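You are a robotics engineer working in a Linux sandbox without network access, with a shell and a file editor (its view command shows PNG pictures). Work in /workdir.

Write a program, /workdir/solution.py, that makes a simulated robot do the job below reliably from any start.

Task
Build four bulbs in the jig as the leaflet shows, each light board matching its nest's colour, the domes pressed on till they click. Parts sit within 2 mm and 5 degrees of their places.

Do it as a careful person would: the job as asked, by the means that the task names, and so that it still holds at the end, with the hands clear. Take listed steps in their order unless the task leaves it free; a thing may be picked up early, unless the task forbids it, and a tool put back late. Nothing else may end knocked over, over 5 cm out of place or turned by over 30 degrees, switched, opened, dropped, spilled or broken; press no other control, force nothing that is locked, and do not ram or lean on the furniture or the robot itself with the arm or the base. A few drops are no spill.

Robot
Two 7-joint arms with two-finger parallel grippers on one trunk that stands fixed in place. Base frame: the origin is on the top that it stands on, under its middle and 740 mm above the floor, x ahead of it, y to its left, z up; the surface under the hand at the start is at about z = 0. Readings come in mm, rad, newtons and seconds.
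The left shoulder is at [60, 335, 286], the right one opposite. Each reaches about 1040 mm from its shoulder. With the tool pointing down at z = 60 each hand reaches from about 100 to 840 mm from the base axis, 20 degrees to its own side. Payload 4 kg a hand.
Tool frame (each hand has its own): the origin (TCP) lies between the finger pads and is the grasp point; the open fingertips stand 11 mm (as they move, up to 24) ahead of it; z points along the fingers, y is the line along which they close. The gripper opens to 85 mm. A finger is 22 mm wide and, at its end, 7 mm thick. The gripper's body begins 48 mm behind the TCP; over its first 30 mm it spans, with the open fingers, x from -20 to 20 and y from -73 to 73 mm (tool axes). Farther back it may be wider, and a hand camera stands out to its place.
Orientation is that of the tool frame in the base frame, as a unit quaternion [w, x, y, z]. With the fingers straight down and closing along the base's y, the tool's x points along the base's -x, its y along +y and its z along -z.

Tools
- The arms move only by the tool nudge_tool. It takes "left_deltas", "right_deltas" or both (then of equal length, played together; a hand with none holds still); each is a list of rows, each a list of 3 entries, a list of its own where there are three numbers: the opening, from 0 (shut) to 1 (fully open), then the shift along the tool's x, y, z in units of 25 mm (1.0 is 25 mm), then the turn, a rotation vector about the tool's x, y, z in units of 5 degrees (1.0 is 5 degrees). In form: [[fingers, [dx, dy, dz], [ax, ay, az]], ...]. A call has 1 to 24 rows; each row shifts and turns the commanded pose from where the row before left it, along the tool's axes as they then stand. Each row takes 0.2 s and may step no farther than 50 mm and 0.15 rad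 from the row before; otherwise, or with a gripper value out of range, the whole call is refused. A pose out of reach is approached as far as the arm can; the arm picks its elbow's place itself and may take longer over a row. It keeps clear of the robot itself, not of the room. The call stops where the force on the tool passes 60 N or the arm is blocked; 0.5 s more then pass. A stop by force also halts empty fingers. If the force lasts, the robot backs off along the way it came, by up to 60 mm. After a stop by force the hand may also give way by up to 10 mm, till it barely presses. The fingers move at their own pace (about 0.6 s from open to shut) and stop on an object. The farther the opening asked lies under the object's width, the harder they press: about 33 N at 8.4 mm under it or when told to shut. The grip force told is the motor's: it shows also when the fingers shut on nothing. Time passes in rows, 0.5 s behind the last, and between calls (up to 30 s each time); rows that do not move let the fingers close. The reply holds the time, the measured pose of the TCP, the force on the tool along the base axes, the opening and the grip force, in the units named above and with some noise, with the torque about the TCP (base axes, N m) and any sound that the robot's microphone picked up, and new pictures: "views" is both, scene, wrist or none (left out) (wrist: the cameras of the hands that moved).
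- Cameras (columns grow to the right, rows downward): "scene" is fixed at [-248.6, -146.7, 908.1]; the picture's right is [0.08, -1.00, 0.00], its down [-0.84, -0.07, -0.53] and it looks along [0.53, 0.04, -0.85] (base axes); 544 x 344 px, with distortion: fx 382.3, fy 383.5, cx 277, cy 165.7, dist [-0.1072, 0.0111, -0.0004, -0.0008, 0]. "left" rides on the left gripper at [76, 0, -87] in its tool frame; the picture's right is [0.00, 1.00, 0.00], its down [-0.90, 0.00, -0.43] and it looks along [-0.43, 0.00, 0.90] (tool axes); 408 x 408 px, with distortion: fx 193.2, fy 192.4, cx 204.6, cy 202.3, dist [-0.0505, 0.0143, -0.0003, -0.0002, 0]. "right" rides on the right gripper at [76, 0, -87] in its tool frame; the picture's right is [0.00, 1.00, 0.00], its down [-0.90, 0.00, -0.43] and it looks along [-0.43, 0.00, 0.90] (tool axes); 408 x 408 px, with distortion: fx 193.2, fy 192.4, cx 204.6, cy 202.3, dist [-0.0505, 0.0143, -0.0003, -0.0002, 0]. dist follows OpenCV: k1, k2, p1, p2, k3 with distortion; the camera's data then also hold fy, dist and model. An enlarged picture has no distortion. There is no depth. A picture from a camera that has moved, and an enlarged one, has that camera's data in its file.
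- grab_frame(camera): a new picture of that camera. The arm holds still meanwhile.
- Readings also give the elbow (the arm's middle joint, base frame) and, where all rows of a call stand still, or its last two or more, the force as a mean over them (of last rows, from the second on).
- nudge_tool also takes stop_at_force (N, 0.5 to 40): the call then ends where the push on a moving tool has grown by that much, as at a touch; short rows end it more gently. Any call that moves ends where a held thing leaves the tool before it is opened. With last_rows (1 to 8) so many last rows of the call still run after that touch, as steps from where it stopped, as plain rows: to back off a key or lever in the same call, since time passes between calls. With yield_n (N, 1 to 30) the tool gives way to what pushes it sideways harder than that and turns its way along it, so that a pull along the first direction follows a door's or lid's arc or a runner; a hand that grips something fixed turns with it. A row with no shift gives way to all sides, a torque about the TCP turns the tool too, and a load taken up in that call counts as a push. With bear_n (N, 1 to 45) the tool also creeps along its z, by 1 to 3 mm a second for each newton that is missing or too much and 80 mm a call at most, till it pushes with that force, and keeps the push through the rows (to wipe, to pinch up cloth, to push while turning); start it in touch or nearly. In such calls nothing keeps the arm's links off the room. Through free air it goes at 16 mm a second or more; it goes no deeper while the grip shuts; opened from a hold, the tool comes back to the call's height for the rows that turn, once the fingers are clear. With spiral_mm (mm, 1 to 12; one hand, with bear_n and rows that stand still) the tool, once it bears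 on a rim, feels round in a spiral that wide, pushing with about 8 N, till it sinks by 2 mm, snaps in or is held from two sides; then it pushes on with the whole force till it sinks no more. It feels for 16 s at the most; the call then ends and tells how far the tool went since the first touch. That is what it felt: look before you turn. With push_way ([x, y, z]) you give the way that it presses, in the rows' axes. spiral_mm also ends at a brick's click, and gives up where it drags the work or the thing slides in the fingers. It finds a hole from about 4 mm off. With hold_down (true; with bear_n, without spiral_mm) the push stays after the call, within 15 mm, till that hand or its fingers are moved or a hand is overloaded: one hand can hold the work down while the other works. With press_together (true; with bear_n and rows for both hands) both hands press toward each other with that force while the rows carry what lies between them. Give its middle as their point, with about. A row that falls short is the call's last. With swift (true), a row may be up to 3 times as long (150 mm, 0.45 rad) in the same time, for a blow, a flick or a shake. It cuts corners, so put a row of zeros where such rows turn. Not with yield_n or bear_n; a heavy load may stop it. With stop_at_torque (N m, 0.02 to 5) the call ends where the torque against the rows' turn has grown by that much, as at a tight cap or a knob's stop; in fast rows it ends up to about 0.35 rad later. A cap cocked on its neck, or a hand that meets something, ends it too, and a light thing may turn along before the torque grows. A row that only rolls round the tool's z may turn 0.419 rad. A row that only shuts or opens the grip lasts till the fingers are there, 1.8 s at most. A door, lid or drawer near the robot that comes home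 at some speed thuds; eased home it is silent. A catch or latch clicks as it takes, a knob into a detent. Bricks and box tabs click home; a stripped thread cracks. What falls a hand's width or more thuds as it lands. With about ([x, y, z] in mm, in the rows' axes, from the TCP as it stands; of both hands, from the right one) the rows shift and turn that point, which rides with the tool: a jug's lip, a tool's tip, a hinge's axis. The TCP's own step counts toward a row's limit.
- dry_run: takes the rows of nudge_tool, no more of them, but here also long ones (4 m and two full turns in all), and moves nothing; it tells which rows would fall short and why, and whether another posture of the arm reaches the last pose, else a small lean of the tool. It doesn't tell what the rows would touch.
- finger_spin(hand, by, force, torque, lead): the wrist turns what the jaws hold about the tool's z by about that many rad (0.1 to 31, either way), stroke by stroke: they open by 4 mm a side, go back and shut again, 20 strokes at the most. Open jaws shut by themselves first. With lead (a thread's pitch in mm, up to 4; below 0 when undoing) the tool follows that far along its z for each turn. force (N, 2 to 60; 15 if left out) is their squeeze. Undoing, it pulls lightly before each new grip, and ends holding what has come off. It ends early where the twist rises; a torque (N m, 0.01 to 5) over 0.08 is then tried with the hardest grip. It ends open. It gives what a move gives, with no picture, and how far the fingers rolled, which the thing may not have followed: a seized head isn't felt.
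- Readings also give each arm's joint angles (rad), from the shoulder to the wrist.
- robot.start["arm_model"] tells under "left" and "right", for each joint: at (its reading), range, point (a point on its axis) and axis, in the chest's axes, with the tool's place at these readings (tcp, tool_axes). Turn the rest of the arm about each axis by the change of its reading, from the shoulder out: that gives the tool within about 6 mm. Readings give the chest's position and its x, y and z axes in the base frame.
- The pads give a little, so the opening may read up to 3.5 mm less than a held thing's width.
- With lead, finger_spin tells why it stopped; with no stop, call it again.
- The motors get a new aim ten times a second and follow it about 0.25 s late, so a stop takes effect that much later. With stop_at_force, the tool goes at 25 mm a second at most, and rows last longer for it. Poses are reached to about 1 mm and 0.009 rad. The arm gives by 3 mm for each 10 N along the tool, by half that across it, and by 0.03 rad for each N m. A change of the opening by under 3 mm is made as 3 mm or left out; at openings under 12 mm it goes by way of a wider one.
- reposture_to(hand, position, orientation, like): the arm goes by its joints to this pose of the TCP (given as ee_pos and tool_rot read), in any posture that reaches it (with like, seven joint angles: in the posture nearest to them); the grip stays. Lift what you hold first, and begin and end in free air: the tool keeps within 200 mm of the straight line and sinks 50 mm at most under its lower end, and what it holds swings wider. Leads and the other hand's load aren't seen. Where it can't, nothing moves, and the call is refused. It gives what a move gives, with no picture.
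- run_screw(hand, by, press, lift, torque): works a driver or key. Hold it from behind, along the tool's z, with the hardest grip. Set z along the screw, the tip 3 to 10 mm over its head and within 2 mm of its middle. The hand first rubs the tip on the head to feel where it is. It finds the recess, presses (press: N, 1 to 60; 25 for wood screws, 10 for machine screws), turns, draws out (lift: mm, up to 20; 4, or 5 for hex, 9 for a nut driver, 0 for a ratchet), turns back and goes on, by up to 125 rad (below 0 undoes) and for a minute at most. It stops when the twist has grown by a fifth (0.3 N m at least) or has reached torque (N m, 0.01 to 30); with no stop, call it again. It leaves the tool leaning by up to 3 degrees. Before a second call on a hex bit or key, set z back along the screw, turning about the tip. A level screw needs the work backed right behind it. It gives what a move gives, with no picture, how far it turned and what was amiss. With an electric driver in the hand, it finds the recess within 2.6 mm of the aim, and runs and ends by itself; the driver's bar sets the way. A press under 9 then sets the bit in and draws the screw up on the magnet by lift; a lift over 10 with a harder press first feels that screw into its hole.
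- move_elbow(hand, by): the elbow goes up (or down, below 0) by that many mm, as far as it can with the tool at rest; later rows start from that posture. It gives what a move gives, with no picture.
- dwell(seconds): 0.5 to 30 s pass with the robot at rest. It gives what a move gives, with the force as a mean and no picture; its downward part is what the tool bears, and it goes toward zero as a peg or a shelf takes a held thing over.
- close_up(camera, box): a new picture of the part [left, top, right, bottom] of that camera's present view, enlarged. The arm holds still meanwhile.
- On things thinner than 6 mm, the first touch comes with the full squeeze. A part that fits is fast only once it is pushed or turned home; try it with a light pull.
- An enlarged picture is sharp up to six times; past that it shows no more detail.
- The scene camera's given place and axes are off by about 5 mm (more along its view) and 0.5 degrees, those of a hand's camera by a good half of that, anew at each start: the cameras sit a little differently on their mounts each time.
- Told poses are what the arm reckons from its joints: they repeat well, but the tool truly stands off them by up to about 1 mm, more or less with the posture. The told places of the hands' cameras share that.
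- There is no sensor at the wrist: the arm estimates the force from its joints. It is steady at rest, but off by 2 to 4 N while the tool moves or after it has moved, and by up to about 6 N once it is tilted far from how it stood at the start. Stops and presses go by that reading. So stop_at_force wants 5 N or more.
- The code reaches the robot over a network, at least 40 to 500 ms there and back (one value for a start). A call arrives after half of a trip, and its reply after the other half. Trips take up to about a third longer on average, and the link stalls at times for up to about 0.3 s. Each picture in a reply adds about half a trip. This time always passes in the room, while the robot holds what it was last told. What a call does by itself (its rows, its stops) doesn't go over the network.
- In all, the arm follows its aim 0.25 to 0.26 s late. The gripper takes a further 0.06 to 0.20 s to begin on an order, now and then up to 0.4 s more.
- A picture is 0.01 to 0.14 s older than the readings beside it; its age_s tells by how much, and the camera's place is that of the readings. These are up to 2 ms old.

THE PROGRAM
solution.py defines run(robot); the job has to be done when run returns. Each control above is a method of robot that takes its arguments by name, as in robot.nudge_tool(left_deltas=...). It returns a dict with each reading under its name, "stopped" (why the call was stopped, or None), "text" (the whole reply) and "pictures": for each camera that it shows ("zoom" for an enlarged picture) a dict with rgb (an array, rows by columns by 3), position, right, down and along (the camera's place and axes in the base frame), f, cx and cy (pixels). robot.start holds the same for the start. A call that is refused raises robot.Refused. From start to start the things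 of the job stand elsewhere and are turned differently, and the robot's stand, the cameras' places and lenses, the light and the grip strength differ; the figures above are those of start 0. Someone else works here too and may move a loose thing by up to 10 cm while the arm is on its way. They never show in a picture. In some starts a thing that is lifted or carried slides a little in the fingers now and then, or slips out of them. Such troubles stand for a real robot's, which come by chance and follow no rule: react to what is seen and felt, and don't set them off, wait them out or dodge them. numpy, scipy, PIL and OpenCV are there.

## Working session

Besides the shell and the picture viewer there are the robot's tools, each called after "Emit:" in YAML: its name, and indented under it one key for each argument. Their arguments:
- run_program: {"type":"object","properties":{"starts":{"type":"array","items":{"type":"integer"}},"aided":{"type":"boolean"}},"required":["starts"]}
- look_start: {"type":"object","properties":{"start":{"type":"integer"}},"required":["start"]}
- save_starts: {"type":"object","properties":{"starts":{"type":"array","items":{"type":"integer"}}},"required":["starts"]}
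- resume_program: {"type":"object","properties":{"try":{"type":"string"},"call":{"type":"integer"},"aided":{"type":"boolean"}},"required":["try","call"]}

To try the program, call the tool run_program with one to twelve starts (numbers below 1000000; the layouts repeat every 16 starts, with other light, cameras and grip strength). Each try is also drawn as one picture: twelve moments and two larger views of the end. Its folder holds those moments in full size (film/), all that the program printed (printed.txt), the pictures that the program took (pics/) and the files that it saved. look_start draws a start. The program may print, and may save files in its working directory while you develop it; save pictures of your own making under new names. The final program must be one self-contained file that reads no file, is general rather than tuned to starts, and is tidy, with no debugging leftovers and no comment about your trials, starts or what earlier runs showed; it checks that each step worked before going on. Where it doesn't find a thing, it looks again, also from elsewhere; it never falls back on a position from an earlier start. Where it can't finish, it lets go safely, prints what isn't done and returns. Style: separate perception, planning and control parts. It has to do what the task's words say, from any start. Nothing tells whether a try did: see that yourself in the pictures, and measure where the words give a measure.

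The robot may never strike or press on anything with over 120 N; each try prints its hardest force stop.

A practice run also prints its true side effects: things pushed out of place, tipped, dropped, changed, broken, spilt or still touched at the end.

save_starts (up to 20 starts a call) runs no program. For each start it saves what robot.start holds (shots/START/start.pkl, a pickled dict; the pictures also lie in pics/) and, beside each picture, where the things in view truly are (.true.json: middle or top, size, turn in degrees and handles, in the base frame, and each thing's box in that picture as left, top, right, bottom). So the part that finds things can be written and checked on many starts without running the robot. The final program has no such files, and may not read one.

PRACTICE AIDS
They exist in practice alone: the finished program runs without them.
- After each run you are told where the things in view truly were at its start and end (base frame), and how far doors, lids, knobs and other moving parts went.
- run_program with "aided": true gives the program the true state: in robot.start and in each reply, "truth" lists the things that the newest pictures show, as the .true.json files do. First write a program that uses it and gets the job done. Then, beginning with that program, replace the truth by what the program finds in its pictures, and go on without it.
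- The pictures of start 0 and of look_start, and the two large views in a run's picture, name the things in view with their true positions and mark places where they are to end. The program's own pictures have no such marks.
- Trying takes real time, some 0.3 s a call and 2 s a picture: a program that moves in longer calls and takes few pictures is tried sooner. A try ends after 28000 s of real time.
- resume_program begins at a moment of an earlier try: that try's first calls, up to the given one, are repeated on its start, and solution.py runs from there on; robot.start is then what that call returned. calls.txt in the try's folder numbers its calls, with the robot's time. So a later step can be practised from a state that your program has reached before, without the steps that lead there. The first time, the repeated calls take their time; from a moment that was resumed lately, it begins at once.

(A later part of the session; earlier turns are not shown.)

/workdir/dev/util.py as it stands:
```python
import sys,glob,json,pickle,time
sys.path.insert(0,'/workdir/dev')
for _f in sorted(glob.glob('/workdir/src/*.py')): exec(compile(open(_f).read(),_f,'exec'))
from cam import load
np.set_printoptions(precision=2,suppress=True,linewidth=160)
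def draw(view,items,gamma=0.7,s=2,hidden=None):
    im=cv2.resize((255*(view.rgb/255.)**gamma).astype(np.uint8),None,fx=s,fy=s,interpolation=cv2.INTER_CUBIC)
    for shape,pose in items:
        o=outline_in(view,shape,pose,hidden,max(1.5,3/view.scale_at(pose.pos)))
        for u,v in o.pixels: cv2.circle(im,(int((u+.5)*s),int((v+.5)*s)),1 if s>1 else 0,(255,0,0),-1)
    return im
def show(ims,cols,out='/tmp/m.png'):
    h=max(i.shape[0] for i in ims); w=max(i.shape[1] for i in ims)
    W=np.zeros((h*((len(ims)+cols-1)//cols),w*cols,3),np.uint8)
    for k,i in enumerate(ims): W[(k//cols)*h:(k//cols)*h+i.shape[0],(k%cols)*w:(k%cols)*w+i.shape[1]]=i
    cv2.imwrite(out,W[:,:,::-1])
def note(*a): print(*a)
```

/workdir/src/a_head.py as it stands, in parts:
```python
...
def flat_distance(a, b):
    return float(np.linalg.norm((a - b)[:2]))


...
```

```bash
cd /workdir; sed -n 1,110p runs/021_start118/log.txt | grep -v "  pic [0-9]$" | cut -c1-330; cat dev/pm.py
```

```text
39   pic 10
49   pic 11
49 calib right (array([-1.1, -0. , -0.7]), array([-0.1, -0.1,  0. ])) 0.20989132978534616 [322.4 -59.1  10. ] [ 492.1 -228.7   10. ]
49 stock ['orange', 'orange', 'blue', 'blue'] 
   dome  [ 535.8 -294.6   22.3] 0 0.81 
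   dome  [ 680.9 -371.9   22.3] 0 0.80 
   dome  [ 761.5 -426.1   22.3] 0 0.77 
   dome  [ 562.  -400.2   22.3] 0 0.76 
   board blue [ 616.6 -476.9    6.4] 0 0.72 
   board orange [ 533.3 -188.1    6.4] 0 0.68 
   board orange [ 754.8 -327.4    6.4] 0 0.68 
   driver  [151.1 -16.1  19.5] 0 0.65 
   driver  [247.1 -50.3  19.5] 0 0.65 
   driver  [ 437.  -268.3   19.5] 0 0.64 
   driver  [390.9 204.3  19.5] 0 0.61 
   housing  [ 383.  -222.4   31. ] 0 0.58 
   housing  [ 227.4 -159.1   31. ] 0 0.57 
   housing  [ 79.6 149.3  31. ] 0 0.56 
   board blue [ 699.1 -248.8    6.4] 0 0.54 
   sink  [ 274.1 -417.     6.8] 0 0.51 
   sink  [ 479.  -141.6    6.8] 0 0.51 
   sink  [ 288.4 -229.     6.8] 0 0.51 
   sink  [ 447.  -365.     6.8] 0 0.50 
   housing  [322.5  17.9  18.9] 74 0.47
88   pic 12
95   pic 13
102   pic 14
102 calib left (array([ 1. , -0.8,  3.6]), array([-0.1, -0. ,  0. ])) 0.27522563107444514 [323.4 -58.5  10. ] [ 493.3 -228.    10. ]
102 housing [ 227.4 -159.1   31. ] tilt 0 left 0 cost 0.5 lean 0 slant 0
112   pic 15
112   seen [0.2 1.1 0. ] score 0.61
119   grasped width 51.2 force 33 lag [ 0.2  0.2 -0. ]
126   pic 16
126   held FREE [ 0.1  0.8 -0.8] tilt [-0.   0.8  0. ] sup 0.63 level 0.54
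126   seat [0.7 0.6 0. ] sup 0.83 n 200
133   down end [0.2 0.  0.6] F [ 0.4 -1.3  4.3]
135   pic 17
135   placed True [-0.4  0.   0. ] sup 0.67
135 housing [ 79.6 149.3  31. ] tilt 0 right 1 cost 0.6 lean 0 slant 0
154   pic 18
154   seen [0.2 0.6 0. ] score 0.42
162   grasped width 51.2 force 33 lag [-0.2 -0.2  0.8]
170   pic 19
170   held FREE [0.4 1.1 0.3] tilt [-0.4  0.3 -0. ] sup 0.71 level 0.62
170   seat [-0.1  0.3  0. ] sup 0.92 n 209
177   down end [ 0.2 -0.1 -0. ] F [-0.2 -0.1  2. ]
179   pic 20
179   placed True [ 0.2 -0.1  0. ] sup 0.76
179 housing [ 383.  -222.4   31. ] tilt 0 right 2 cost 0.1 lean 0 slant 0
186   pic 21
186   seen [0.5 0.6 0. ] score 0.55
194   grasped width 50.8 force 25 lag [-0.1  0.3  0.1]
202   pic 22
202   held FREE [-0.1  0.9  0.3] tilt [-0.5  0.3  0. ] sup 0.71 level 0.61
202   seat [-0.1  0.5  0. ] sup 0.88 n 203
208   down end [ 0.6 -0.4 -0.5] F [0.2 1.1 0.2]
210   pic 23
210   placed True [ 0.1 -0.1  0. ] sup 0.69
210 housing [322.5  17.9  18.9] tilt 74 right 3 cost 4.4 lean 38 slant 0
217   pic 24
217   seen [-0.7  1.3  0. ] score 0.46
228   grasped width 50.5 force 24 lag [-0.5  0.4  0.1]
234 SETBACK the housing isn't in the right hand; the opening is 43.5 mm
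237   pic 25
237 look round [346.4 -57.9 136.1] ['driver [151.  -16.   19.5] 0 0.59', 'driver [247.1 -50.1  19.5] 0 0.54', 'sink [ 479.  -141.6    6.8] 0 0.51', 'sink [ 288.4 -229.     6.8] 0 0.51', 'housing [371.5 -31.6  18.9] 74 0.49']
237 SETBACK there is no way to grasp the housing as it seems to lie
248   pic 26
248 look round [371.5 -31.6  18.9] ['driver [247.1 -50.1  19.5] 0 0.67', 'sink [ 479.  -141.6    6.8] 0 0.51', 'housing [371.9 -31.5  18.9] 74 0.49']
248 SETBACK there is no way to grasp the housing as it seems to lie
266   pic 27
266 look round [371.9 -31.5  18.9] ['driver [247.6 -48.6  19.5] 0 0.66', 'sink [ 479.  -141.6    6.8] 0 0.51', 'housing [372.  -29.9  18.9] 74 0.44']
266 housing [372.  -29.9  18.9] tilt 74 right 3 cost 13.1 lean 14 slant 0
287   pic 28
287   seen [-0.5 -1.6 -0. ] score 0.46
287 SETBACK the housing needs another grip
287 SETBACK there is no way to grasp the housing as it seems to lie
296   pic 29
296 look round [371.6 -31.5  18.9] ['driver [247.2 -50.2  19.5] 0 0.56', 'sink [ 479.  -141.6    6.8] 0 0.51', 'housing [371.7 -31.6  18.9] 74 0.49']
296 SETBACK there is no way to grasp the housing as it seems to lie
313   pic 30
313 look round [371.7 -31.6  18.9] ['driver [248.1 -49.5  19.5] 0 0.64', 'housing [372.6 -30.5  18.9] 74 0.50', 'sink [ 480.3 -138.1    6.8] 0 0.45']
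313 SETBACK there is no way to grasp the housing as it seems to lie
326   pic 31
326 look round [372.6 -30.5  18.9] ['driver [248.1 -49.   19.5] 0 0.61', 'housing [372.6 -30.3  18.9] 74 0.45', 'sink [ 480.2 -137.2    6.8] 0 0.27']
326 housing [372.6 -30.3  18.9] tilt 74 right 3 cost 13.7 lean 14 slant 0
346   pic 32
346   seen [-0.9 -1.  -0. ] score 0.46
346 SETBACK the housing needs another grip
346 SETBACK there is no way to grasp the housing as it seems to lie
358   pic 33
358 look round [371.7 -31.3  18.9] ['driver [246.8 -49.9  19.5] 0 0.59', 'housing [371.7 -31.2  18.9] 74 0.45', 'sink [ 480.5 -140.1    6.8] 0 0.39']
358 SETBACK there is no way to grasp the housing as it seems to lie
377   pic 34
377 look round [371.7 -31.2  18.9] ['driver [248.3 -49.4  19.5] 0 0.67', 'sink [ 481.  -138.3    6.8] 0 0.43', 'housing [372.9 -30.1  18.9] 74 0.41']
377 housing [372.9 -30.1  18.9] tilt 74 right 3 cost 13.5 lean 14 slant 0
399   pic 35
399   seen [-1.1 -1.2 -0. ] score 0.45
399 SETBACK the housing needs another grip
399 SETBACK there is no way to grasp the housing as it seems to lie
407   pic 36
407 look round [371.8 -31.3  18.9] ['driver [247.3 -50.2  19.5] 0 0.55', 'housing [371.9 -31.6  18.9] 74 0.49', 'sink [ 481.  -138.3    6.8] 0 0.43']
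import sys,cv2,numpy as np,glob
# usage: pm.py cols size run:pic ...
cols,size=int(sys.argv[1]),int(sys.argv[2]); ims=[]; run=None
for a in sys.argv[3:]:
    if ':' in a: run,a=a.split(':')
    d=glob.glob(f'/workdir/runs/{run.split("_")[0]}_start{run.split("_")[1]}')[0]
    f=sorted(glob.glob(d+'/pics/*zoom.png'))[int(a)-1]
    im=cv2.resize(cv2.imread(f),(size,size),interpolation=cv2.INTER_AREA); im=(255*(im/255.)**0.75).astype(np.uint8)
    cv2.putText(im,f'{run}:{a}',(3,14),0,0.45,(0,255,255),1); ims.append(im)
W=np.zeros((size*((len(ims)+cols-1)//cols),size*cols,3),np.uint8)
for k,i in enumerate(ims): W[k//cols*size:(k//cols+1)*size,k%cols*size:(k%cols+1)*size]=i
cv2.imwrite('/tmp/m.png',W)
```

```bash
cd /workdir; python3 dev/pm.py 4 340 021_118:24 25 26 28 021_117:63 64 65 66; grep -n "" runs/021_start118/calls.txt | sed -n 88,112p | cut -c1-200
```

```text
88:88 217.4 s reposture_to
89:89 217.5 s close_up
90:90 226.2 s nudge_tool
91:91 227.9 s nudge_tool
92:92 230.1 s nudge_tool
93:93 233.6 s reposture_to
94:94 235.1 s nudge_tool
95:95 236.9 s reposture_to
96:96 237.0 s close_up
97:97 247.7 s reposture_to
98:98 247.8 s close_up
99:99 256.1 s nudge_tool
100:100 259.6 s reposture_to
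101:101 262.3 s reposture_to
102:102 264.4 s reposture_to
103:103 266.5 s reposture_to
104:104 266.6 s close_up
105:105 275.9 s nudge_tool
106:106 278.1 s reposture_to
107:107 280.2 s reposture_to
108:108 284.0 s reposture_to
109:109 287.0 s reposture_to
110:110 287.1 s close_up
111:111 294.1 s nudge_tool
112:112 296.3 s reposture_to
```

View /tmp/m.png

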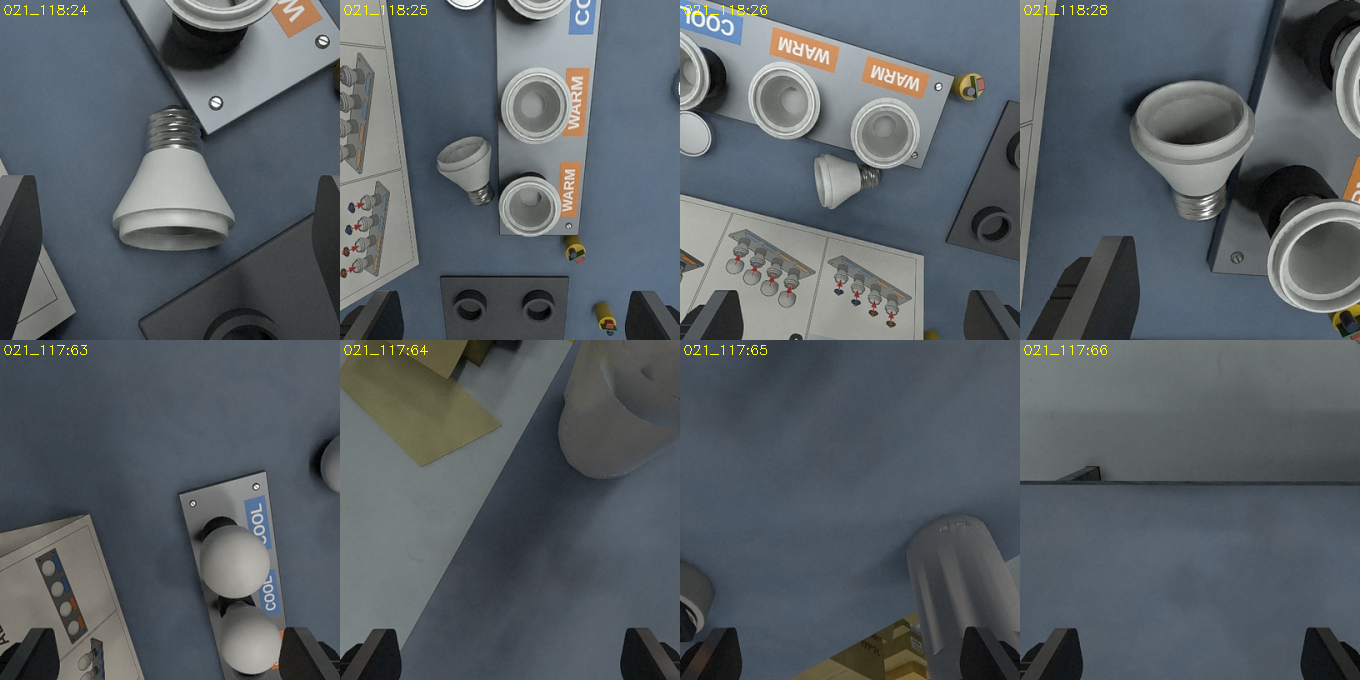

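```bash
cd /workdir; sed -i "s|f=sorted(glob.glob(d+'/pics/\*zoom.png'))|f=sorted(glob.glob(d+'/pics/*zoom.png'),key=lambda s:int(s.split('/')[-1].split('_')[0]))|" dev/pm.py; grep -n "sorted" dev/rp.py; python3 dev/pm.py 4 340 021_117:60 62 64 65 66 67 56 58; sed -n 150,196p runs/021_start117/log.txt | grep -v "pic\|seen" | cut -c1-150; grep -n "" runs/021_start117/calls.txt | awk '$2>758 && $2<800' | cut -c1-100 | head -40
```

```text
4:    fs=sorted(glob.glob(d+'/pics/*zoom.png'))
28:    return [d.split('/')[-1].replace('start','') for d in sorted(glob.glob('/workdir/runs/'+pat)) if glob.glob(d+'/views.pkl')]
526   held level [-0.  -0.5 -0. ] tilt [0. 0. 0.] sup 0.72 level 0.72
526   seat [0.2 0.2 0. ] sup 0.64 n 259
529   down end [ 0.4 -0.4 -0.6] F [ 1.7 -1.6  2.7]
532   placed True [ 0.  -0.3  0. ] sup 0.87
532 board [ 535.  -314.9    6.4] tilt 0 right 1 cost 0.2 lean 0 slant 0
544   grasped width 13.9 force 23 lag [-0.6 -0.1 -0.3]
550   held level [-0.6 -0.6  0. ] tilt [0. 0. 0.] sup 0.62 level 0.62
550   seat [-0.1 -0.1  0. ] sup 0.56 n 251
553   down end [-0.3 -0.1 -0.4] F [ 0.6 -1.5  0.6]
555   placed True [-0.6  0.6  0. ] sup 0.79
555 board [ 581.2 -234.8    6.4] tilt 0 right 0 cost 0.3 lean 0 slant 0
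568   grasped width 13.6 force 25 lag [-0.2  0.2  0. ]
574   held level [ 0.3 -0.5  0. ] tilt [0. 0. 0.] sup 0.65 level 0.65
574   seat [0.5 0.2 0. ] sup 0.59 n 268
578   down end [-0.1  0.2 -0.7] F [-0.6 -2.2  2.2]
580   placed True [-0.1  0.4  0. ] sup 0.79
580 board [ 725.7 -217.6    6.5] tilt 0 right 3 cost 0.5 lean 0 slant 0
595   grasped width 13.9 force 24 lag [-0.1  0.1 -0.1]
603   held level [0.5 0.5 0. ] tilt [0. 0. 0.] sup 0.67 level 0.67
603   seat [0.  0.3 0. ] sup 0.54 n 245
606   down end [ 0.1 -0.5 -0.5] F [-0.2 -1.8 -0.1]
609   placed True [-0.3 -0.3  0. ] sup 0.71
609 board [ 217.1 -344.4    6.4] tilt 0 left 2 cost 1.4 lean 12 slant 0
628   grasped width 13.9 force 23 lag [-0.2 -0.   0.1]
635   held level [-0.9  0.1  0.2] tilt [0. 0. 0.] sup 0.62 level 0.62
635   seat [ 1.1 -1.5  0. ] sup 0.39 n 209
638   down end [ 0.1  0.3 -0.3] F [-1.3  0.   2.1]
641   placed True [-0.5  0.7  0. ] sup 0.60
641 dome [ 654.2 -486.7   22.3] tilt 0 right 3 cost 0.3 lean 0 slant 0
375:375 759.9 s nudge_tool
376:376 760.0 s close_up
377:377 761.8 s nudge_tool
378:378 763.4 s nudge_tool
379:379 765.5 s nudge_tool
380:380 767.3 s nudge_tool
381:381 768.8 s nudge_tool
382:382 770.1 s reposture_to
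383:383 771.9 s nudge_tool
384:384 773.6 s nudge_tool
385:385 774.5 s nudge_tool
386:386 775.3 s nudge_tool
387:387 776.1 s nudge_tool
388:388 776.9 s nudge_tool
389:389 777.8 s nudge_tool
390:390 778.6 s nudge_tool
391:391 779.4 s nudge_tool
392:392 780.3 s nudge_tool
393:393 781.1 s nudge_tool
394:394 781.9 s nudge_tool
395:395 783.2 s nudge_tool
396:396 784.9 s nudge_tool
397:397 785.9 s reposture_to
398:398 790.0 s nudge_tool
399:399 791.7 s nudge_tool
400:400 793.5 s nudge_tool
401:401 796.8 s reposture_to
```

View /tmp/m.png

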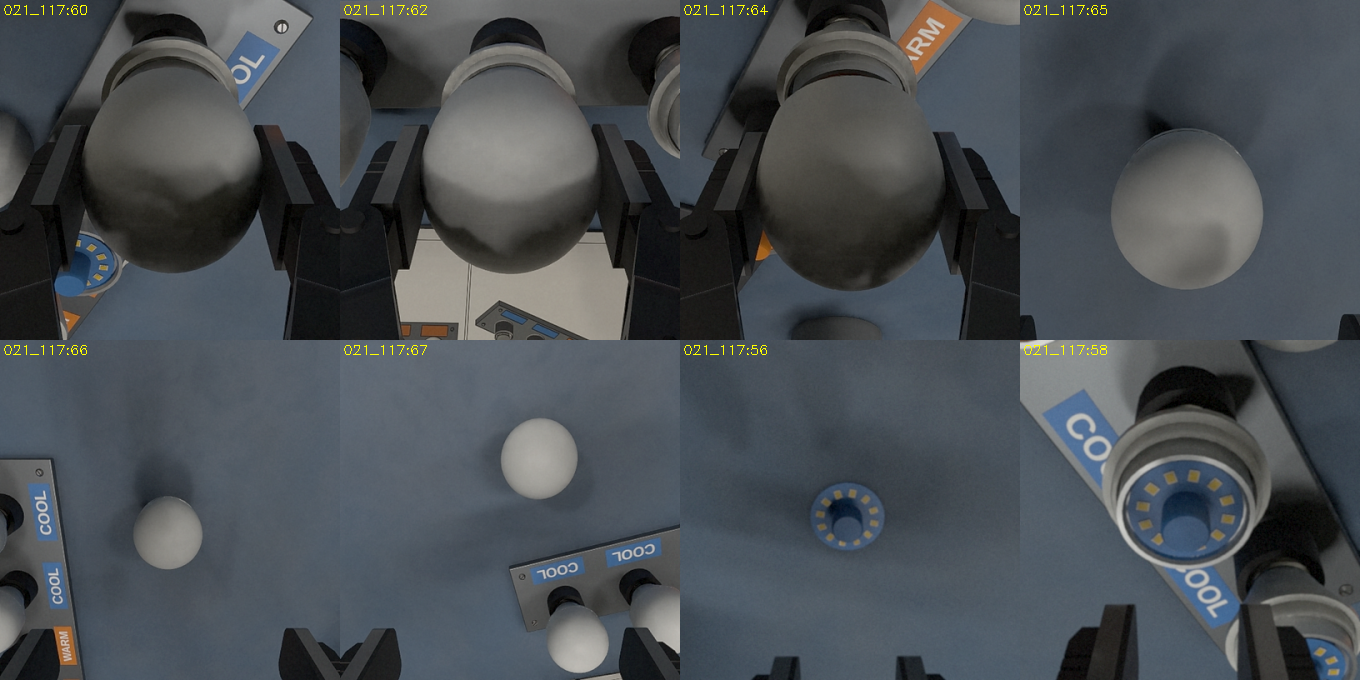

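```bash
cd /workdir; sed -i "s|fs=sorted(glob.glob(d+'/pics/\*zoom.png'))|fs=sorted(glob.glob(d+'/pics/*zoom.png'),key=lambda s:int(s.split('/')[-1].split('_')[0]))|" dev/rp.py; cat dev/rp.py; cat dev/x_press.py; cat src/e_close.py; cat dev/t_held3.py
```

```text
exec(open('/workdir/dev/util.py').read())
def recs(run):
    d=glob.glob(f'/workdir/runs/{run.split("_")[0]}_start{run.split("_")[1]}')[0]; out=[]
    fs=sorted(glob.glob(d+'/pics/*zoom.png'),key=lambda s:int(s.split('/')[-1].split('_')[0]))
    with open(d+'/views.pkl','rb') as f:
        while True:
            try: r=pickle.load(f)
            except EOFError: break
            if r['n']<=len(fs): r['file']=fs[r['n']-1]; out.append(r)
    log=open(d+'/log.txt').read().split('\n')
    for r in out:
        i=[k for k,l in enumerate(log) if l.endswith(f'  pic {r["n"]}')][0]; r['next']=log[i+1]; r['prev']=log[i-1]
    return out
def P_(p): return p and Pose(*p)
def Pt(p): return p and Part(p[0],P_(p[1]),p[2],p[3])
def scene(r):
    v=View(load(r['file']),P_(r['correction'])); tool=P_(r['tool']); v.cover=hand_cover(v,tool,r['width'])
    if r['tint'] is not None: sort_colours(v,r['tint'])
    b=Bench([(60,335),(60,-335)],top=r['top'],**{n:P_(p) for n,p in r['fixed'].items()})
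    b.parts=[Pt(p) for p in r['parts']]; b.nests=[Nest(P_(p),c,{h[0]:Pt(h) for h in hs}) for p,c,hs in r['nests']]
    b.tumbled=r.get('tumbled',set())
    return v,b,tool,Pt(r['load'])
def survey_of(run):
    R=recs(run); q=[q for q in R if q['side']=='right' and q['correction']][0]; late=[r for r in R if r['nests']][0]
    S=[dict(r,correction=q['correction'],tint=q['tint'],fixed=late['fixed'],nests=late['nests'],top=late['top']) for r in R[:8]]
    return S,R
def all_runs(pat='0[12][0-9]_*'):
    return [d.split('/')[-1].replace('start','') for d in sorted(glob.glob('/workdir/runs/'+pat)) if glob.glob(d+'/views.pkl')]
NAMES={'bulb housing':('housing',None),'lamp driver':('driver',None),'heat sink':('sink',None),'orange light board':('board','orange'),'blue light board':('board','blue'),'bulb dome':('dome',None)}


def run(robot):
    np.set_printoptions(precision=1,suppress=True,linewidth=160)
    rd=dict(robot.start)
    def pose(): return np.array(rd['right_ee_pos'])
    def nud(rows,**k):
        r=robot.nudge_tool(right_deltas=rows,**k); rd.update(r); return r
    r=nud([[0,[0,0,0],[0,0,0]]])
    dz=pose()[2]-(64+24+4)
    nud([[0,[0,0,dz/100],[0,0,0]]]*4)
    for k in range(10):
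        r=nud([[0,[0,0,1.5/25],[0,0,0]]])
        print(pose(),rd['right_force'],r.get('heard'))
        if rd['right_force'][2]>22: break
    nud([[0,[0,0,-1.5],[0,0,0]]]*2)
    print([(t['name'],t['centre'],t['tilt'],t['size']) for t in robot.grab_frame(camera='right').get('truth',[]) if flat_distance(np.array(t['centre']),np.array([437,-171,0]))<20])
# ======================================================================================
# Perception: close looks with a hand's camera
# ======================================================================================

# The share of its edges that shows a part to be seated; a driver lies too deep for that, and a dome has to click.
PLAIN_SUPPORT = {"housing": 0.5, "sink": 0.6, "board": 0.52}


def hand_cover(view, tool, opening, held=None):
    """A test of which points the fingers, and a held part, hide from the hand's camera."""
    half, tip = opening / 2, fingertip_reach(opening)

    def hidden(points):
        ray = (points - view.camera.pos)[:, None]
        shares = np.arange(50, 190, 2)[:, None] / np.linalg.norm(ray, axis=2, keepdims=True)
        sight = view.camera.pos + ray * np.minimum(shares, 1)
        x, y, z = np.moveaxis(tool.local(sight), -1, 0)
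        beside = np.abs(y) - half
        covered = (np.abs(x) < FINGER_HALF_WIDTH + 1) & (z < tip + 1) & (beside > -0.7) & (beside < 9 + (tip - z) / 4)
        covered |= (np.abs(x) < 21) & (z < np.maximum(tip - 42 + 10 * np.minimum(beside, 0), -52))
        if held:
            for aside in (-1.2, 1.2):
                covered |= SHAPES[held.kind].contains(held.pose.local(sight + aside * tool.rot[:, 0]))
                covered |= SHAPES[held.kind].contains(held.pose.local(sight + aside * tool.rot[:, 1]))
        return covered.any(1)

    return hidden


def nest_row(x, y, angle):
    return [standing(*(np.array([x, y, 0]) + (k - 1.5) * NEST_PITCH * heading(angle))[:2], NEST_FLOOR)
            for k in range(4)]


def calibrate(views, nests):
    """Finds how the camera sits on its mount, and where the nests are, from views from several sides.

    Returns the camera's correction, the nests' poses and the typical miss in mm.
    """
    along = nests[-1].pos - nests[0].pos
    guess = np.array([0, 0, 0, 0, 0, 0, *(nests[0].pos + along / 2)[:2], np.arctan2(along[1], along[0])])

    def correction(values):
        return Pose(values[:3], turn(values[3:6]))

    def misses(values):
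        row, parts = nest_row(*values[6:]), []
        for view in views:
            view.camera = view.told @ correction(values)
        for view, k, local, found in sightings:
            miss = ((view.project(row[k].apply(local)) - found.pixels) * found.normals).sum(1)
            parts.append(miss / view.scale_at(row[k].pos))
        return np.concatenate(parts)

    def cost(values):
        return np.concatenate([misses(values) / 2.0, values[:3] / 2.5, values[3:6] / 0.005])

    for reach in (7.0, 2.0):
        sightings = []
        for view, (k, nest) in itertools.product(views, enumerate(nest_row(*guess[6:]))):
            view.camera = view.told @ correction(guess)
            if view.inside(view.project(nest.apply(SHAPES["nest"].height * UP)), margin=15):
                fit = fit_shape(view, SHAPES["nest"], nest, (X, Y), reach=reach, hidden=view.cover)
                if fit.support > 0.35:
                    sightings.append((view, k, fit.pose.local(fit.found.points), fit.found))
        if len({id(view) for view, *_ in sightings}) < 2 or len(sightings) < 4:
            return None, nests, np.inf
        guess = least_squares(cost, guess, loss="soft_l1", f_scale=0.5, x_scale="jac").x
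    return correction(guess), nest_row(*guess[6:]), float(np.sqrt(np.mean(misses(guess) ** 2)))


def sighting_of(known, parts):
    """The newest sighting of a part that was known, unless it has gone from there."""
    return next((part for part in parts if (part.kind, part.colour) == (known.kind, known.colour)
                 and flat_distance(part.middle, known.middle) < 20), None)


def moved_with(pose, before, after):
    """A pose that keeps its place on a part, when that is found to lie a little differently."""
    rot = turn_onto(before.pose.axis, after.pose.axis)
    return Pose(after.middle + rot @ (pose.pos - before.middle), rot @ pose.rot)


def fit_held(view, part, tool):
    """The pose of a part between the fingers: at the height it was taken at, or else slid and turned in them."""
    shape, closing = SHAPES[part.kind], tool.rot[:, 1]
    sight = unit(part.middle - view.camera.pos)
    across = np.array([unit(np.cross(closing, sight)), closing])
    turns = np.array([closing, unit(np.cross(closing, part.pose.axis))])[:1 + (part.kind == "housing")]
    starts = []
    for depth, *angles in itertools.product((-6, -3, 0, 3, 6), *[(-0.2, -0.1, 0, 0.1, 0.2)] * len(turns)):
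        rot = turn(angles @ turns)
        pose = Pose(part.middle + rot @ (part.pose.pos - part.middle) + depth * sight, rot @ part.pose.rot)
        starts.append(slide_to_edges(view, shape, pose, across, 7.0, view.cover))
    level = fit_shape(view, shape, part.pose, (X, Y), reach=3.0, hidden=view.cover)
    starts = [level.pose] + [pose for pose, _ in sorted(starts, key=lambda start: -start[1])[:6]]
    fits = [level] + [fit_shape(view, shape, pose, tool.rot.T, turns, hidden=view.cover) for pose in starts]

    def belief(fit):
        slide = np.linalg.norm(Part(part.kind, fit.pose).middle - part.middle)
        return fit.support + 0.08 * (fit is level) - 0.012 * slide - 0.4 * angle_between(fit.pose.axis, part.pose.axis)

    best = max(fits, key=belief)
    note("  held", "level" if best is level else "FREE", f"{tool.rot.T @ (Part(part.kind, best.pose).middle - part.middle)} tilt {np.degrees(tool.rot.T @ np.cross(part.pose.axis, best.pose.axis))} sup {best.support:.2f} level {level.support:.2f}")
    return best.pose if best.support > 0.3 else part.pose


def fit_seat(view, nest, hidden):
    """The pose of the nest's housing, or of the empty nest."""
    kind = "housing" if nest.holds else "nest"
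    pose = nest.holds[kind].pose if nest.holds else nest.pose
    fit = fit_shape(view, SHAPES[kind], pose, (X, Y), reach=3, hidden=hidden)
    note("  seat", fit.pose.pos - pose.pos, f"sup {fit.support:.2f} n {len(fit.found.points) if fit.found else 0}")
    return fit.pose if fit.support > 0.35 else pose


def shows_seated(view, part):
    """Whether the view plainly shows a part in its place; if so, that is brought up to date."""
    fit = fit_shape(view, SHAPES[part.kind], part.pose, (X, Y), reach=3, hidden=view.cover)
    seated = fit.support > PLAIN_SUPPORT[part.kind] and flat_distance(fit.pose.pos, part.pose.pos) < 1.6
    note("  placed", seated, fit.pose.pos - part.pose.pos, f"sup {fit.support:.2f}")
    if seated:
        part.pose = fit.pose
    return seated


exec(open('/workdir/dev/t_held.py').read().split("if __name__")[0])
import multiprocessing as mp
L_=[]
def note(*a): L_.append(' '.join(map(str,a)))
def one(run):
    out=[]; R=recs(run)
    for r in R:
        if ' held ' not in r['next']: continue
        v,b,tool,L=scene(r); h=Part(L.kind,tool@L.pose); t=time.time(); p=Part(h.kind,fit_held(v,h,tool))
        T=[x for x in r.get('truth') or [] if name(x)==h.kind and np.linalg.norm(np.array(x['centre'])-h.middle)<25]
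        out.append((run,r['n'],h.kind,L_[-1],time.time()-t,tool.rot.T@(np.array(T[0]['centre'])-p.middle) if T else None,T[0]['tilt'] if T else None))
    return out
if __name__=='__main__':
    runs=[d.split('/')[-1].replace('start','') for a in sys.argv[1:] for d in sorted(glob.glob(f'/workdir/runs/{a}_*')) if glob.glob(d+'/views.pkl')]
    with mp.Pool(2) as Q: D=sum(Q.map(one,runs),[])
    for k in HOLDS:
        d=[x for x in D if x[2]==k]; e=np.array([x[5] for x in d if x[5] is not None])
        print(k,len(d),'time',np.mean([x[4] for x in d]).round(2),'err',e.mean(0),e.std(0))
        for x in d:
            if 'FREE' in x[3] or float(x[3].split('sup')[1].split()[0])<.42: print('   ',x[0],x[1],x[3],x[5] if x[5] is None else x[5].round(1),x[6])
```

```bash
cd /workdir; cat src/c_fit.py; grep -h "held\|press dome\|down end" runs/021*/log.txt | grep -B2 "press dome" | grep -v "^--" | paste - - - | sed 's/  */ /g' | cut -c1-190
```

```text
# ======================================================================================
# Perception: pictures, and fitting a shape to their edges
# ======================================================================================

class View:
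    """An enlarged (distortion-free) picture, with the camera's told and corrected frames."""
    DIRECTIONS = 12

    def __init__(self, picture, correction=None):
        self.picture = picture
        self.rgb = np.asarray(picture["rgb"])
        self.focal = float(picture["f"])
        self.centre = np.array([picture["cx"], picture["cy"]], float)
        self.told = camera_frame(picture)
        self.camera = self.told @ correction if correction else self.told
        self.cover, self.tint, self.brightness, self.masks = None, None, None, {}
        log = cv2.GaussianBlur(np.log(self.rgb.astype(np.float32) + 12), (0, 0), 0.9)
        gx, gy = (cv2.Sobel(log, cv2.CV_32F, *d, scale=1 / 8) for d in ((1, 0), (0, 1)))
        self.tensor = np.stack([(gx * gx).mean(2), (gx * gy).mean(2), (gy * gy).mean(2)], 2)
        self.grain = max(0.012, 3 * float(np.sqrt(np.median(self.tensor[..., 0] + self.tensor[..., 2]))))

    def reduced(self, factor):
        """The same view with fewer pixels."""
        size = round(self.rgb.shape[0] * factor)
        factor = size / self.rgb.shape[0]
        cx, cy = (self.centre + 0.5) * factor - 0.5
        rgb = cv2.resize(self.rgb, (size, round(self.rgb.shape[1] * factor)), interpolation=cv2.INTER_AREA)
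        view = View({**self.picture, "rgb": rgb, "f": self.focal * factor, "cx": cx, "cy": cy})
        view.camera, view.cover = self.camera, self.cover
        return view

    @cached_property
    def ridges(self):
        """For each direction of edge, how plainly one runs through each pixel, from 0 to 255."""
        maps = np.zeros((self.DIRECTIONS, *self.rgb.shape[:2]), np.uint8)
        for k, angle in enumerate(np.arange(self.DIRECTIONS) * np.pi / self.DIRECTIONS):
            contrast = self.contrast(self.tensor, np.cos(angle), np.sin(angle))
            ridge = cv2.morphologyEx(contrast, cv2.MORPH_TOPHAT, np.ones((9, 9)))
            maps[k, 1:-1, 1:-1] = (255 * ridge / (cv2.dilate(ridge, np.ones((3, 3))) + self.grain))[1:-1, 1:-1]
        return maps

    @staticmethod
    def contrast(tensor, nx, ny):
        """The contrast of an edge with the normal (nx, ny)."""
        across = tensor[..., 0] * nx * nx + 2 * tensor[..., 1] * nx * ny + tensor[..., 2] * ny * ny
        along = tensor[..., 0] + tensor[..., 2] - across
        return np.maximum(np.sqrt(np.maximum(across, 0)) - np.sqrt(np.maximum(along, 0)), 0).astype(np.float32)

    def strength(self, contrast):
        """How plain an edge of this contrast is, from 0 to 1."""
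        return contrast / (contrast + self.grain)

    def project(self, points):
        local = self.camera.local(points)
        return self.centre + self.focal * local[..., :2] / np.maximum(local[..., 2:], 1e-6)

    def ray(self, pixels):
        plane = (np.asarray(pixels, float) - self.centre) / self.focal
        return np.concatenate([plane, np.ones_like(plane[..., :1])], -1) @ self.camera.rot.T

    def on_level(self, pixels, height):
        ray = self.ray(pixels)
        return self.camera.pos + ray * (height - self.camera.pos[2]) / np.minimum(ray[..., 2:], -1e-6)

    def inside(self, pixels, margin=2):
        return ((pixels >= margin) & (pixels < np.array(self.rgb.shape[1::-1]) - 1 - margin)).all(-1)

    def sample(self, image, pixels):
        grid = np.atleast_2d(pixels.astype(np.float32)).reshape(-1, pixels.shape[-2], 2)
        values = cv2.remap(image, grid, None, cv2.INTER_LINEAR, borderMode=cv2.BORDER_REPLICATE)
        return values.reshape(pixels.shape[:-1] + image.shape[2:])

    def lookup(self, image, pixels):
        """The image's nearest values; those of its border for pixels outside."""
        at = np.clip(pixels + 0.5, 0, np.array(image.shape[1::-1]) - 1).astype(int)
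        return image[at[..., 1], at[..., 0]]

    def scale_at(self, point):
        """Pixels per mm."""
        return self.focal / self.camera.local(point)[2]


def camera_frame(picture):
    axes = np.array([picture[k] for k in ("right", "down", "along")], float).T
    return Pose(np.array(picture["position"], float), Rotation.from_matrix(axes).as_matrix())


@dataclass
class Outline:
    """Where a shape's edges should lie in a view."""
    points: np.ndarray
    pixels: np.ndarray
    normals: np.ndarray


@dataclass
class Fit:
    """A shape's pose, the share of its edges that were found, and those edges."""
    pose: Pose
    support: float
    found: Outline = None


def outline_in(view, shape, pose, hidden=None, spacing=1.5):
    points, directions = shape.edges(pose.local(view.camera.pos), spacing)
    points, directions = pose.apply(points), directions @ pose.rot.T
    pixels = view.project(points)
    tangent = unit(view.project(points + 0.1 * directions) - pixels)
    keep = view.inside(pixels)
    if hidden:
        keep &= ~hidden(points)
    return Outline(points[keep], pixels[keep], tangent[keep, ::-1] * [1, -1])


def edge_scores(view, outline, shifts):
    """The mean edge strength along an outline, for each shift of it in the picture."""
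    direction = np.arctan2(outline.normals[:, 1], outline.normals[:, 0])
    bins = np.round(direction * view.DIRECTIONS / np.pi).astype(int) % view.DIRECTIONS
    at = np.round(outline.pixels + shifts[:, None]).astype(int)
    rows, cols = at[..., 1].clip(0, view.rgb.shape[0] - 1), at[..., 0].clip(0, view.rgb.shape[1] - 1)
    return view.ridges[bins, rows, cols].mean(1) / 255


def slide_to_edges(view, shape, pose, moves, reach, hidden):
    """Searches up to reach mm around pose for the shift that lays the outline on most edges."""
    middle = pose.apply(0.7 * shape.height * UP)
    scale = view.scale_at(middle)
    outline = outline_in(view, shape, pose, hidden, spacing=max(3.0, 2 / scale))
    if len(outline.points) < 8:
        return pose, 0.0
    steps = np.arange(-reach * scale, reach * scale + 0.01, 1.5 if scale > 2 else 1.0)
    shifts = grid(steps, steps)
    scores = edge_scores(view, outline, shifts)
    slope = (view.project(middle + moves) - view.project(middle)).T
    return pose.shifted(np.linalg.pinv(slope) @ shifts[scores.argmax()] @ moves), float(scores.max())


def nearest_edges(view, outline, reach):
    """For each outline point: the offset along its normal to the best edge near by, and its strength."""
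    steps = np.arange(-reach - 0.5, reach + 0.51, 0.5)
    tensor = view.sample(view.tensor, outline.pixels[:, None] + steps[:, None] * outline.normals[:, None])
    profile = view.strength(view.contrast(tensor, outline.normals[:, :1], outline.normals[:, 1:]))
    profile = cv2.GaussianBlur(profile, (5, 1), 1.0, borderType=cv2.BORDER_REPLICATE)
    before, here, after = profile[:, :-2], profile[:, 1:-1], profile[:, 2:]
    peaks = np.where((here >= before) & (here > after), here, 0)
    best = (peaks * np.exp(-(steps[1:-1] / reach) ** 2)).argmax(1)
    a, b, c = (v[np.arange(len(best)), best] for v in (before, here, after))
    fraction = np.clip(0.5 * (a - c) / np.minimum(a - 2 * b + c, -1e-6), -0.5, 0.5)
    return steps[1:-1][best] + 0.5 * fraction, peaks[np.arange(len(best)), best]


def fit_shape(view, shape, pose, moves, turns=(), reach=0.0, hidden=None):
    """Moves a shape along the directions moves, and about the axes turns, onto the picture's edges."""
    moves, turns = np.array(moves, float), np.array(turns, float).reshape(-1, 3)
    if reach:
        pose, _ = slide_to_edges(view, shape, pose, moves, reach, hidden)
    scale = view.scale_at(pose.pos)
    for window in (4.0, 4.0, 3.0, 2.5, 2.0, 2.0):
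        outline = outline_in(view, shape, pose, hidden, spacing=max(1.2, 1.5 / scale))
        if len(outline.points) < 12:
            return Fit(pose, 0.0)
        offset, strength = nearest_edges(view, outline, max(1.5, window * min(1.0, scale / 4)))
        pivot = outline.points.mean(0)
        motions = [m + 0 * outline.points for m in moves]
        motions += [np.cross(t, outline.points - pivot) / shape.radius for t in turns]
        slope = np.stack([((view.project(outline.points + 0.1 * m) - outline.pixels) * outline.normals).sum(1)
                          for m in motions], 1) / 0.1
        step = np.zeros(len(motions))
        for _ in range(4):
            weight = strength ** 2 / (1 + ((offset - slope @ step) / (0.3 * window)) ** 2)
            step = np.linalg.solve((slope.T * weight) @ slope + 0.02 * scale ** 2 * np.eye(len(step)),
                                   (slope.T * weight) @ offset)
        rot = turn(step[len(moves):] @ turns / shape.radius)
        pose = Pose(pivot + rot @ (pose.pos - pivot) + step[:len(moves)] @ moves, rot @ pose.rot)
    good = (strength > 0.3) & (np.abs(offset - slope @ step) < max(0.8, 0.25 * scale))
    found = outline.pixels + offset[:, None] * outline.normals
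    return Fit(pose, float(good.mean()), Outline(outline.points[good], found[good], outline.normals[good]))


818 held level [-0.5 1. -0. ] tilt [0. 0. 0.] sup 0.57 level 0.57	822 down end [ 0.9 -0.7 -0.7] F [-0.3 0.1 3.5]	838 press dome first 1.8 last 0.2 clicked True push 21
864 held level [-1.3 0.7 0. ] tilt [0. 0. 0.] sup 0.60 level 0.60	867 down end [ 0.5 -0.4 2. ] F [ 0.4 -0.6 9. ]	883 press dome first 1.8 last 0.2 clicked True push 18
917 held level [-0. -0. -0.] tilt [0. 0. 0.] sup 0.58 level 0.58	921 down end [0.6 0.2 2.3] F [-0.5 -0.4 7.3]	936 press dome first 1.9 last 0.2 clicked True push 16
962 held FREE [-1.7 -0.6 1.5] tilt [-0. 1.2 0. ] sup 0.71 level 0.56	966 down end [0.2 0. 0.6] F [-0.5 0.2 5.1]	982 press dome first 1.8 last 0.2 clicked True push 18
738 held level [0.4 0.1 0. ] tilt [0. 0. 0.] sup 0.56 level 0.56	741 down end [0.7 0.1 2.8] F [-0.3 -1.7 4.3]	755 press dome first 1.3 last -0.2 clicked True push 19
775 held FREE [-2.7 0. 0.8] tilt [0. 3.8 0. ] sup 0.66 level 0.51	779 down end [-0.1 -0.6 1.4] F [-0.3 -0.9 0.3]	792 press dome first 1.3 last -0.1 clicked True push 17
813 held level [-1.4 0.1 0. ] tilt [0. 0. 0.] sup 0.54 level 0.54	816 down end [-0. 0.1 2.8] F [-2.1 -0.4 6.1]	830 press dome first 1.3 last -0.4 clicked True push 21
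853 held level [-0.8 0.4 -0. ] tilt [0. 0. 0.] sup 0.57 level 0.57	856 down end [ 0.5 -0.1 1.8] F [ 0. -0.8 4.4]	869 press dome first 1.3 last -0.3 clicked True push 18
626 held level [-1.1 1. 0. ] tilt [0. 0. 0.] sup 0.59 level 0.59	628 down end [ 0.8 -0.3 1.8] F [-0.7 0.4 5.7]	642 press dome first 1.7 last 0.4 clicked True push 19
665 held level [-0.6 1.4 -0. ] tilt [0. 0. 0.] sup 0.55 level 0.55	668 down end [1.2 0.5 2. ] F [0.9 0.2 1.8]	680 press dome first 1.8 last 0.3 clicked True push 16
710 held FREE [-1.5 0.6 0.4] tilt [ 0. -0.6 -0. ] sup 0.59 level 0.49	714 down end [-0.5 0.6 1.6] F [ 0. -0.1 6. ]	726 press dome first 1.8 last 0.2 clicked True push 19
750 held level [-1.2 0.5 0. ] tilt [0. 0. 0.] sup 0.58 level 0.58	752 down end [-0.2 -0.6 -0.2] F [ 0.3 -0.1 -0.2]	765 press dome first 1.8 last 0.1 clicked True push 18
575 held FREE [-1. 0.5 0.8] tilt [0. 1.5 0. ] sup 0.61 level 0.49	578 down end [ 0.7 -0.2 2.4] F [-1.3 -1.8 3.1]	591 press dome first 1.6 last 0.2 clicked True push 17
611 held level [ 0. 0.2 -0. ] tilt [0. 0. 0.] sup 0.51 level 0.51	614 down end [0.2 1. 2.3] F [-0.7 -1.1 3. ]	627 press dome first 1.8 last 0.2 clicked True push 21
651 held FREE [-0.6 0.6 0.7] tilt [ 0. 1.2 -0. ] sup 0.66 level 0.51	654 down end [0.3 0.2 0.7] F [-1.4 -1.2 4.8]	667 press dome first 1.7 last 0.1 clicked True push 18
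690 held FREE [-1.1 -0.2 0.7] tilt [ 0. -0.4 -0. ] sup 0.71 level 0.57	693 down end [ 0.7 -0.2 1.3] F [-0.2 -1.7 7.4]	705 press dome first 1.8 last 0.2 clicked True push 20
861 held level [-0.1 0.5 0. ] tilt [0. 0. 0.] sup 0.54 level 0.54	864 down end [ 0.3 -1.1 2.8] F [-1. -1.5 5. ]	880 press dome first 1.7 last 0.3 clicked True push 18
905 held FREE [ 0.6 -0.7 -1.1] tilt [-0. -0.7 0. ] sup 0.59 level 0.48	908 down end [ 0.6 -0.2 3.2] F [ 1.3 -1.1 0.3]	924 press dome first 1.5 last 0.1 clicked True push 20
948 held level [-0.1 1.1 0. ] tilt [0. 0. 0.] sup 0.56 level 0.56	952 down end [0.3 0.2 1.9] F [-0.5 -0.6 0.7]	966 press dome first 1.9 last 0.2 clicked True push 18
994 held level [-0.2 -0.5 -0. ] tilt [0. 0. 0.] sup 0.52 level 0.52	998 down end [-0.2 0.1 1.9] F [ 1. -0.7 5. ]	1014 press dome first 1.8 last 0.1 clicked True push 20
667 held FREE [-0.9 1.1 -0.6] tilt [ 0. -0.5 -0. ] sup 0.61 level 0.50	670 down end [ 1.8 -1.2 2.9] F [-0.4 -3. 6.5]	684 press dome first 1.7 last 0.1 clicked True push 18
713 held FREE [-2.3 0.1 1.6] tilt [-0. 1.5 -0. ] sup 0.64 level 0.50	716 down end [0.9 0.6 0.9] F [-0.5 -0.1 3.2]	731 press dome first 1.5 last -0.2 clicked True push 20
760 held FREE [-3.2 0.3 -1.7] tilt [ 0. -3.7 0. ] sup 0.61 level 0.47	763 down end [-0. 0.3 0.8] F [-1.9 -1. 4.6]	782 press dome first 3.9 last 2.2 clicked False push 35
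1230 held level [-0.3 1. -0.1] tilt [0. 0. 0.] sup 0.55 level 0.55	1234 down end [ 0.4 -0.3 -0.6] F [-0.8 -0.5 -0.2]	1244 press dome first -6.3 last -6.3 clicked False push 0
766 held level [-0.4 -0.4 -0. ] tilt [0. 0. 0.] sup 0.56 level 0.56	769 down end [ 0.8 -0.2 2.6] F [-0.1 0.1 6.1]	782 press dome first 0.1 last -1.4 clicked True push 19
804 held level [-1.2 0.9 -0. ] tilt [0. 0. 0.] sup 0.53 level 0.53	807 down end [ 0. -0.2 2.3] F [-0.3 0.4 0.6]	820 press dome first 0.3 last -1.3 clicked True push 17
854 held FREE [-0.1 0.3 1. ] tilt [ 0. -1.7 -0. ] sup 0.58 level 0.44	857 down end [0.2 0.6 2.8] F [-0.2 0. 5.8]	870 press dome first 0.2 last -1.2 clicked True push 18
652 held level [-0.8 0.9 -0. ] tilt [0. 0. 0.] sup 0.66 level 0.66	655 down end [0. 0.5 1.5] F [0.2 1.5 4.9]	670 press dome first 2.0 last 0.6 clicked True push 20
693 held level [-0.6 1. -0. ] tilt [0. 0. 0.] sup 0.67 level 0.67	697 down end [ 0.3 -0. 2. ] F [-0.7 1.2 8.8]	712 press dome first 2.0 last 0.6 clicked True push 20
734 held level [-0. 0.8 -0. ] tilt [0. 0. 0.] sup 0.57 level 0.57	738 down end [0. 0.7 1.6] F [-1.1 0.6 5.6]	752 press dome first 2.2 last 0.4 clicked True push 18
776 held level [-0.4 1.2 -0. ] tilt [0. 0. 0.] sup 0.56 level 0.56	779 down end [0.6 0.3 1.8] F [-0.5 -0.1 7.7]	793 press dome first 2.1 last 0.5 clicked True push 19
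```

```bash
cd /workdir; cp solution.py /tmp/sol_021.py; cat > dev/x_dome.py <<'E'


def run(robot):
    np.set_printoptions(precision=2,suppress=True,linewidth=160)
    rd=dict(robot.start)
    print(sorted(rd))
    r=robot.grab_frame(camera='right')
    print(rd['right_ee_pos'],rd['right_tool_rot'],rd['right_width'])
    for t in r.get('truth',[]):
        if flat_distance(np.array(t['centre']),np.array([380,-115,0]))<20: print({k:v for k,v in t.items() if k!='box'})
E
cat src/a_head.py dev/x_dome.py > solution.py
```

```text
(no output)
```

Emit:
resume_program:
  try: "runs/021_start117"
  call: 376
  aided: true

```text
start 117: the program ran to its end; ended at 759 s after 1 calls; force stops 0; side effects: bulb dome2 is still touched; picture: runs/022_start117/film.png
truly, at the start (base frame, mm): bulb housing middle [147.0, 89.0, 37.0], turned -43.0 degrees; lamp driver middle [208.0, -125.0, 20.0], turned -53.0 degrees; heat sink middle [317.0, -236.0, 7.0], turned -174.0 degrees; orange light board middle [535.0, -314.0, 7.0], turned -42.0 degrees; bulb housing middle [387.0, -36.0, 31.0], turned -83.0 degrees; lamp driver middle [388.0, -221.0, 20.0], turned -74.0 degrees; heat sink middle [157.0, -64.0, 7.0], turned -6.0 degrees; orange light board middle [581.0, -234.0, 7.0], turned -139.0 degrees; bulb housing middle [278.0, 154.0, 31.0], turned -55.0 degrees; lamp driver middle [116.0, 175.0, 20.0], turned 30.0 degrees; heat sink middle [208.0, -224.0, 7.0], turned -11.0 degrees; blue light board middle [726.0, -217.0, 7.0], turned 148.0 degrees; bulb housing middle [317.0, 51.0, 31.0], turned 135.0 degrees; lamp driver middle [54.0, 54.0, 20.0], turned -146.0 degrees; heat sink middle [493.0, -430.0, 7.0], turned 109.0 degrees; blue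 light board middle [217.0, -343.0, 7.0], turned 109.0 degrees
truly, at the end (base frame, mm): bulb housing middle [324.0, -58.0, 41.0], turned -57.0 degrees; lamp driver middle [381.0, -114.0, 44.0], turned -92.0 degrees; heat sink middle [437.0, -171.0, 73.0], turned 171.0 degrees; orange light board middle [380.0, -114.0, 84.0], turned -41.0 degrees; bulb housing middle [437.0, -171.0, 41.0], turned -97.0 degrees; lamp driver middle [437.0, -171.0, 44.0], turned -57.0 degrees; heat sink middle [325.0, -58.0, 73.0], turned -21.0 degrees; orange light board middle [325.0, -58.0, 84.0], turned -79.0 degrees; bulb housing middle [493.0, -227.0, 41.0], turned -75.0 degrees; heat sink middle [381.0, -114.0, 73.0], turned 4.0 degrees; bulb housing middle [380.0, -114.0, 41.0], turned 120.0 degrees; bulb dome middle [437.0, -171.0, 88.0], turned 98.0 degrees; bulb dome middle [493.0, -227.0, 88.0], turned 80.0 degrees; bulb dome middle [381.0, -115.0, 113.0], turned 41.0 degrees; bulb dome middle [777.0, -334.0, 22.0], turned -11.0 degrees; leaflet middle [546.0, 40.0, 133.0], turned -47.0 degrees
['2.49 times; it has an f, cx and cy of its own', 'arm_model', 'chest axes', 'chest position', 'clock', 'left_ee_pos', 'left_elbow', 'left_force', 'left_grip_force', 'left_joint angles', 'left_moment', 'left_tool_rot', 'left_width', 'pictures', 'right_ee_pos', 'right_elbow', 'right_force', 'right_grip_force', 'right_joint angles', 'right_moment', 'right_tool_rot', 'right_width', 'stopped', 'text', 'truth']
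[378.7, -114.3, 112.4] [-0.015, 0.986, -0.132, -0.104] 52.0
{'name': 'lamp driver', 'centre': [381.0, -114.0, 44.0], 'size': [20.0, 20.0, 40.0], 'yaw': -92.0, 'tilt': 0, 'foot_top_z': [24.0, 64.0]}
{'name': 'orange light board', 'centre': [380.0, -114.0, 84.0], 'size': [34.0, 34.0, 13.0], 'yaw': -41.0, 'tilt': 0, 'foot_top_z': [77.0, 90.0]}
{'name': 'heat sink', 'centre': [381.0, -114.0, 73.0], 'size': [40.0, 40.0, 14.0], 'yaw': 4.0, 'tilt': 0, 'foot_top_z': [66.0, 80.0]}
{'name': 'bulb housing', 'centre': [380.0, -114.0, 41.0], 'size': [52.0, 52.0, 62.0], 'yaw': 120.0, 'tilt': 0, 'foot_top_z': [10.0, 72.0]}
```

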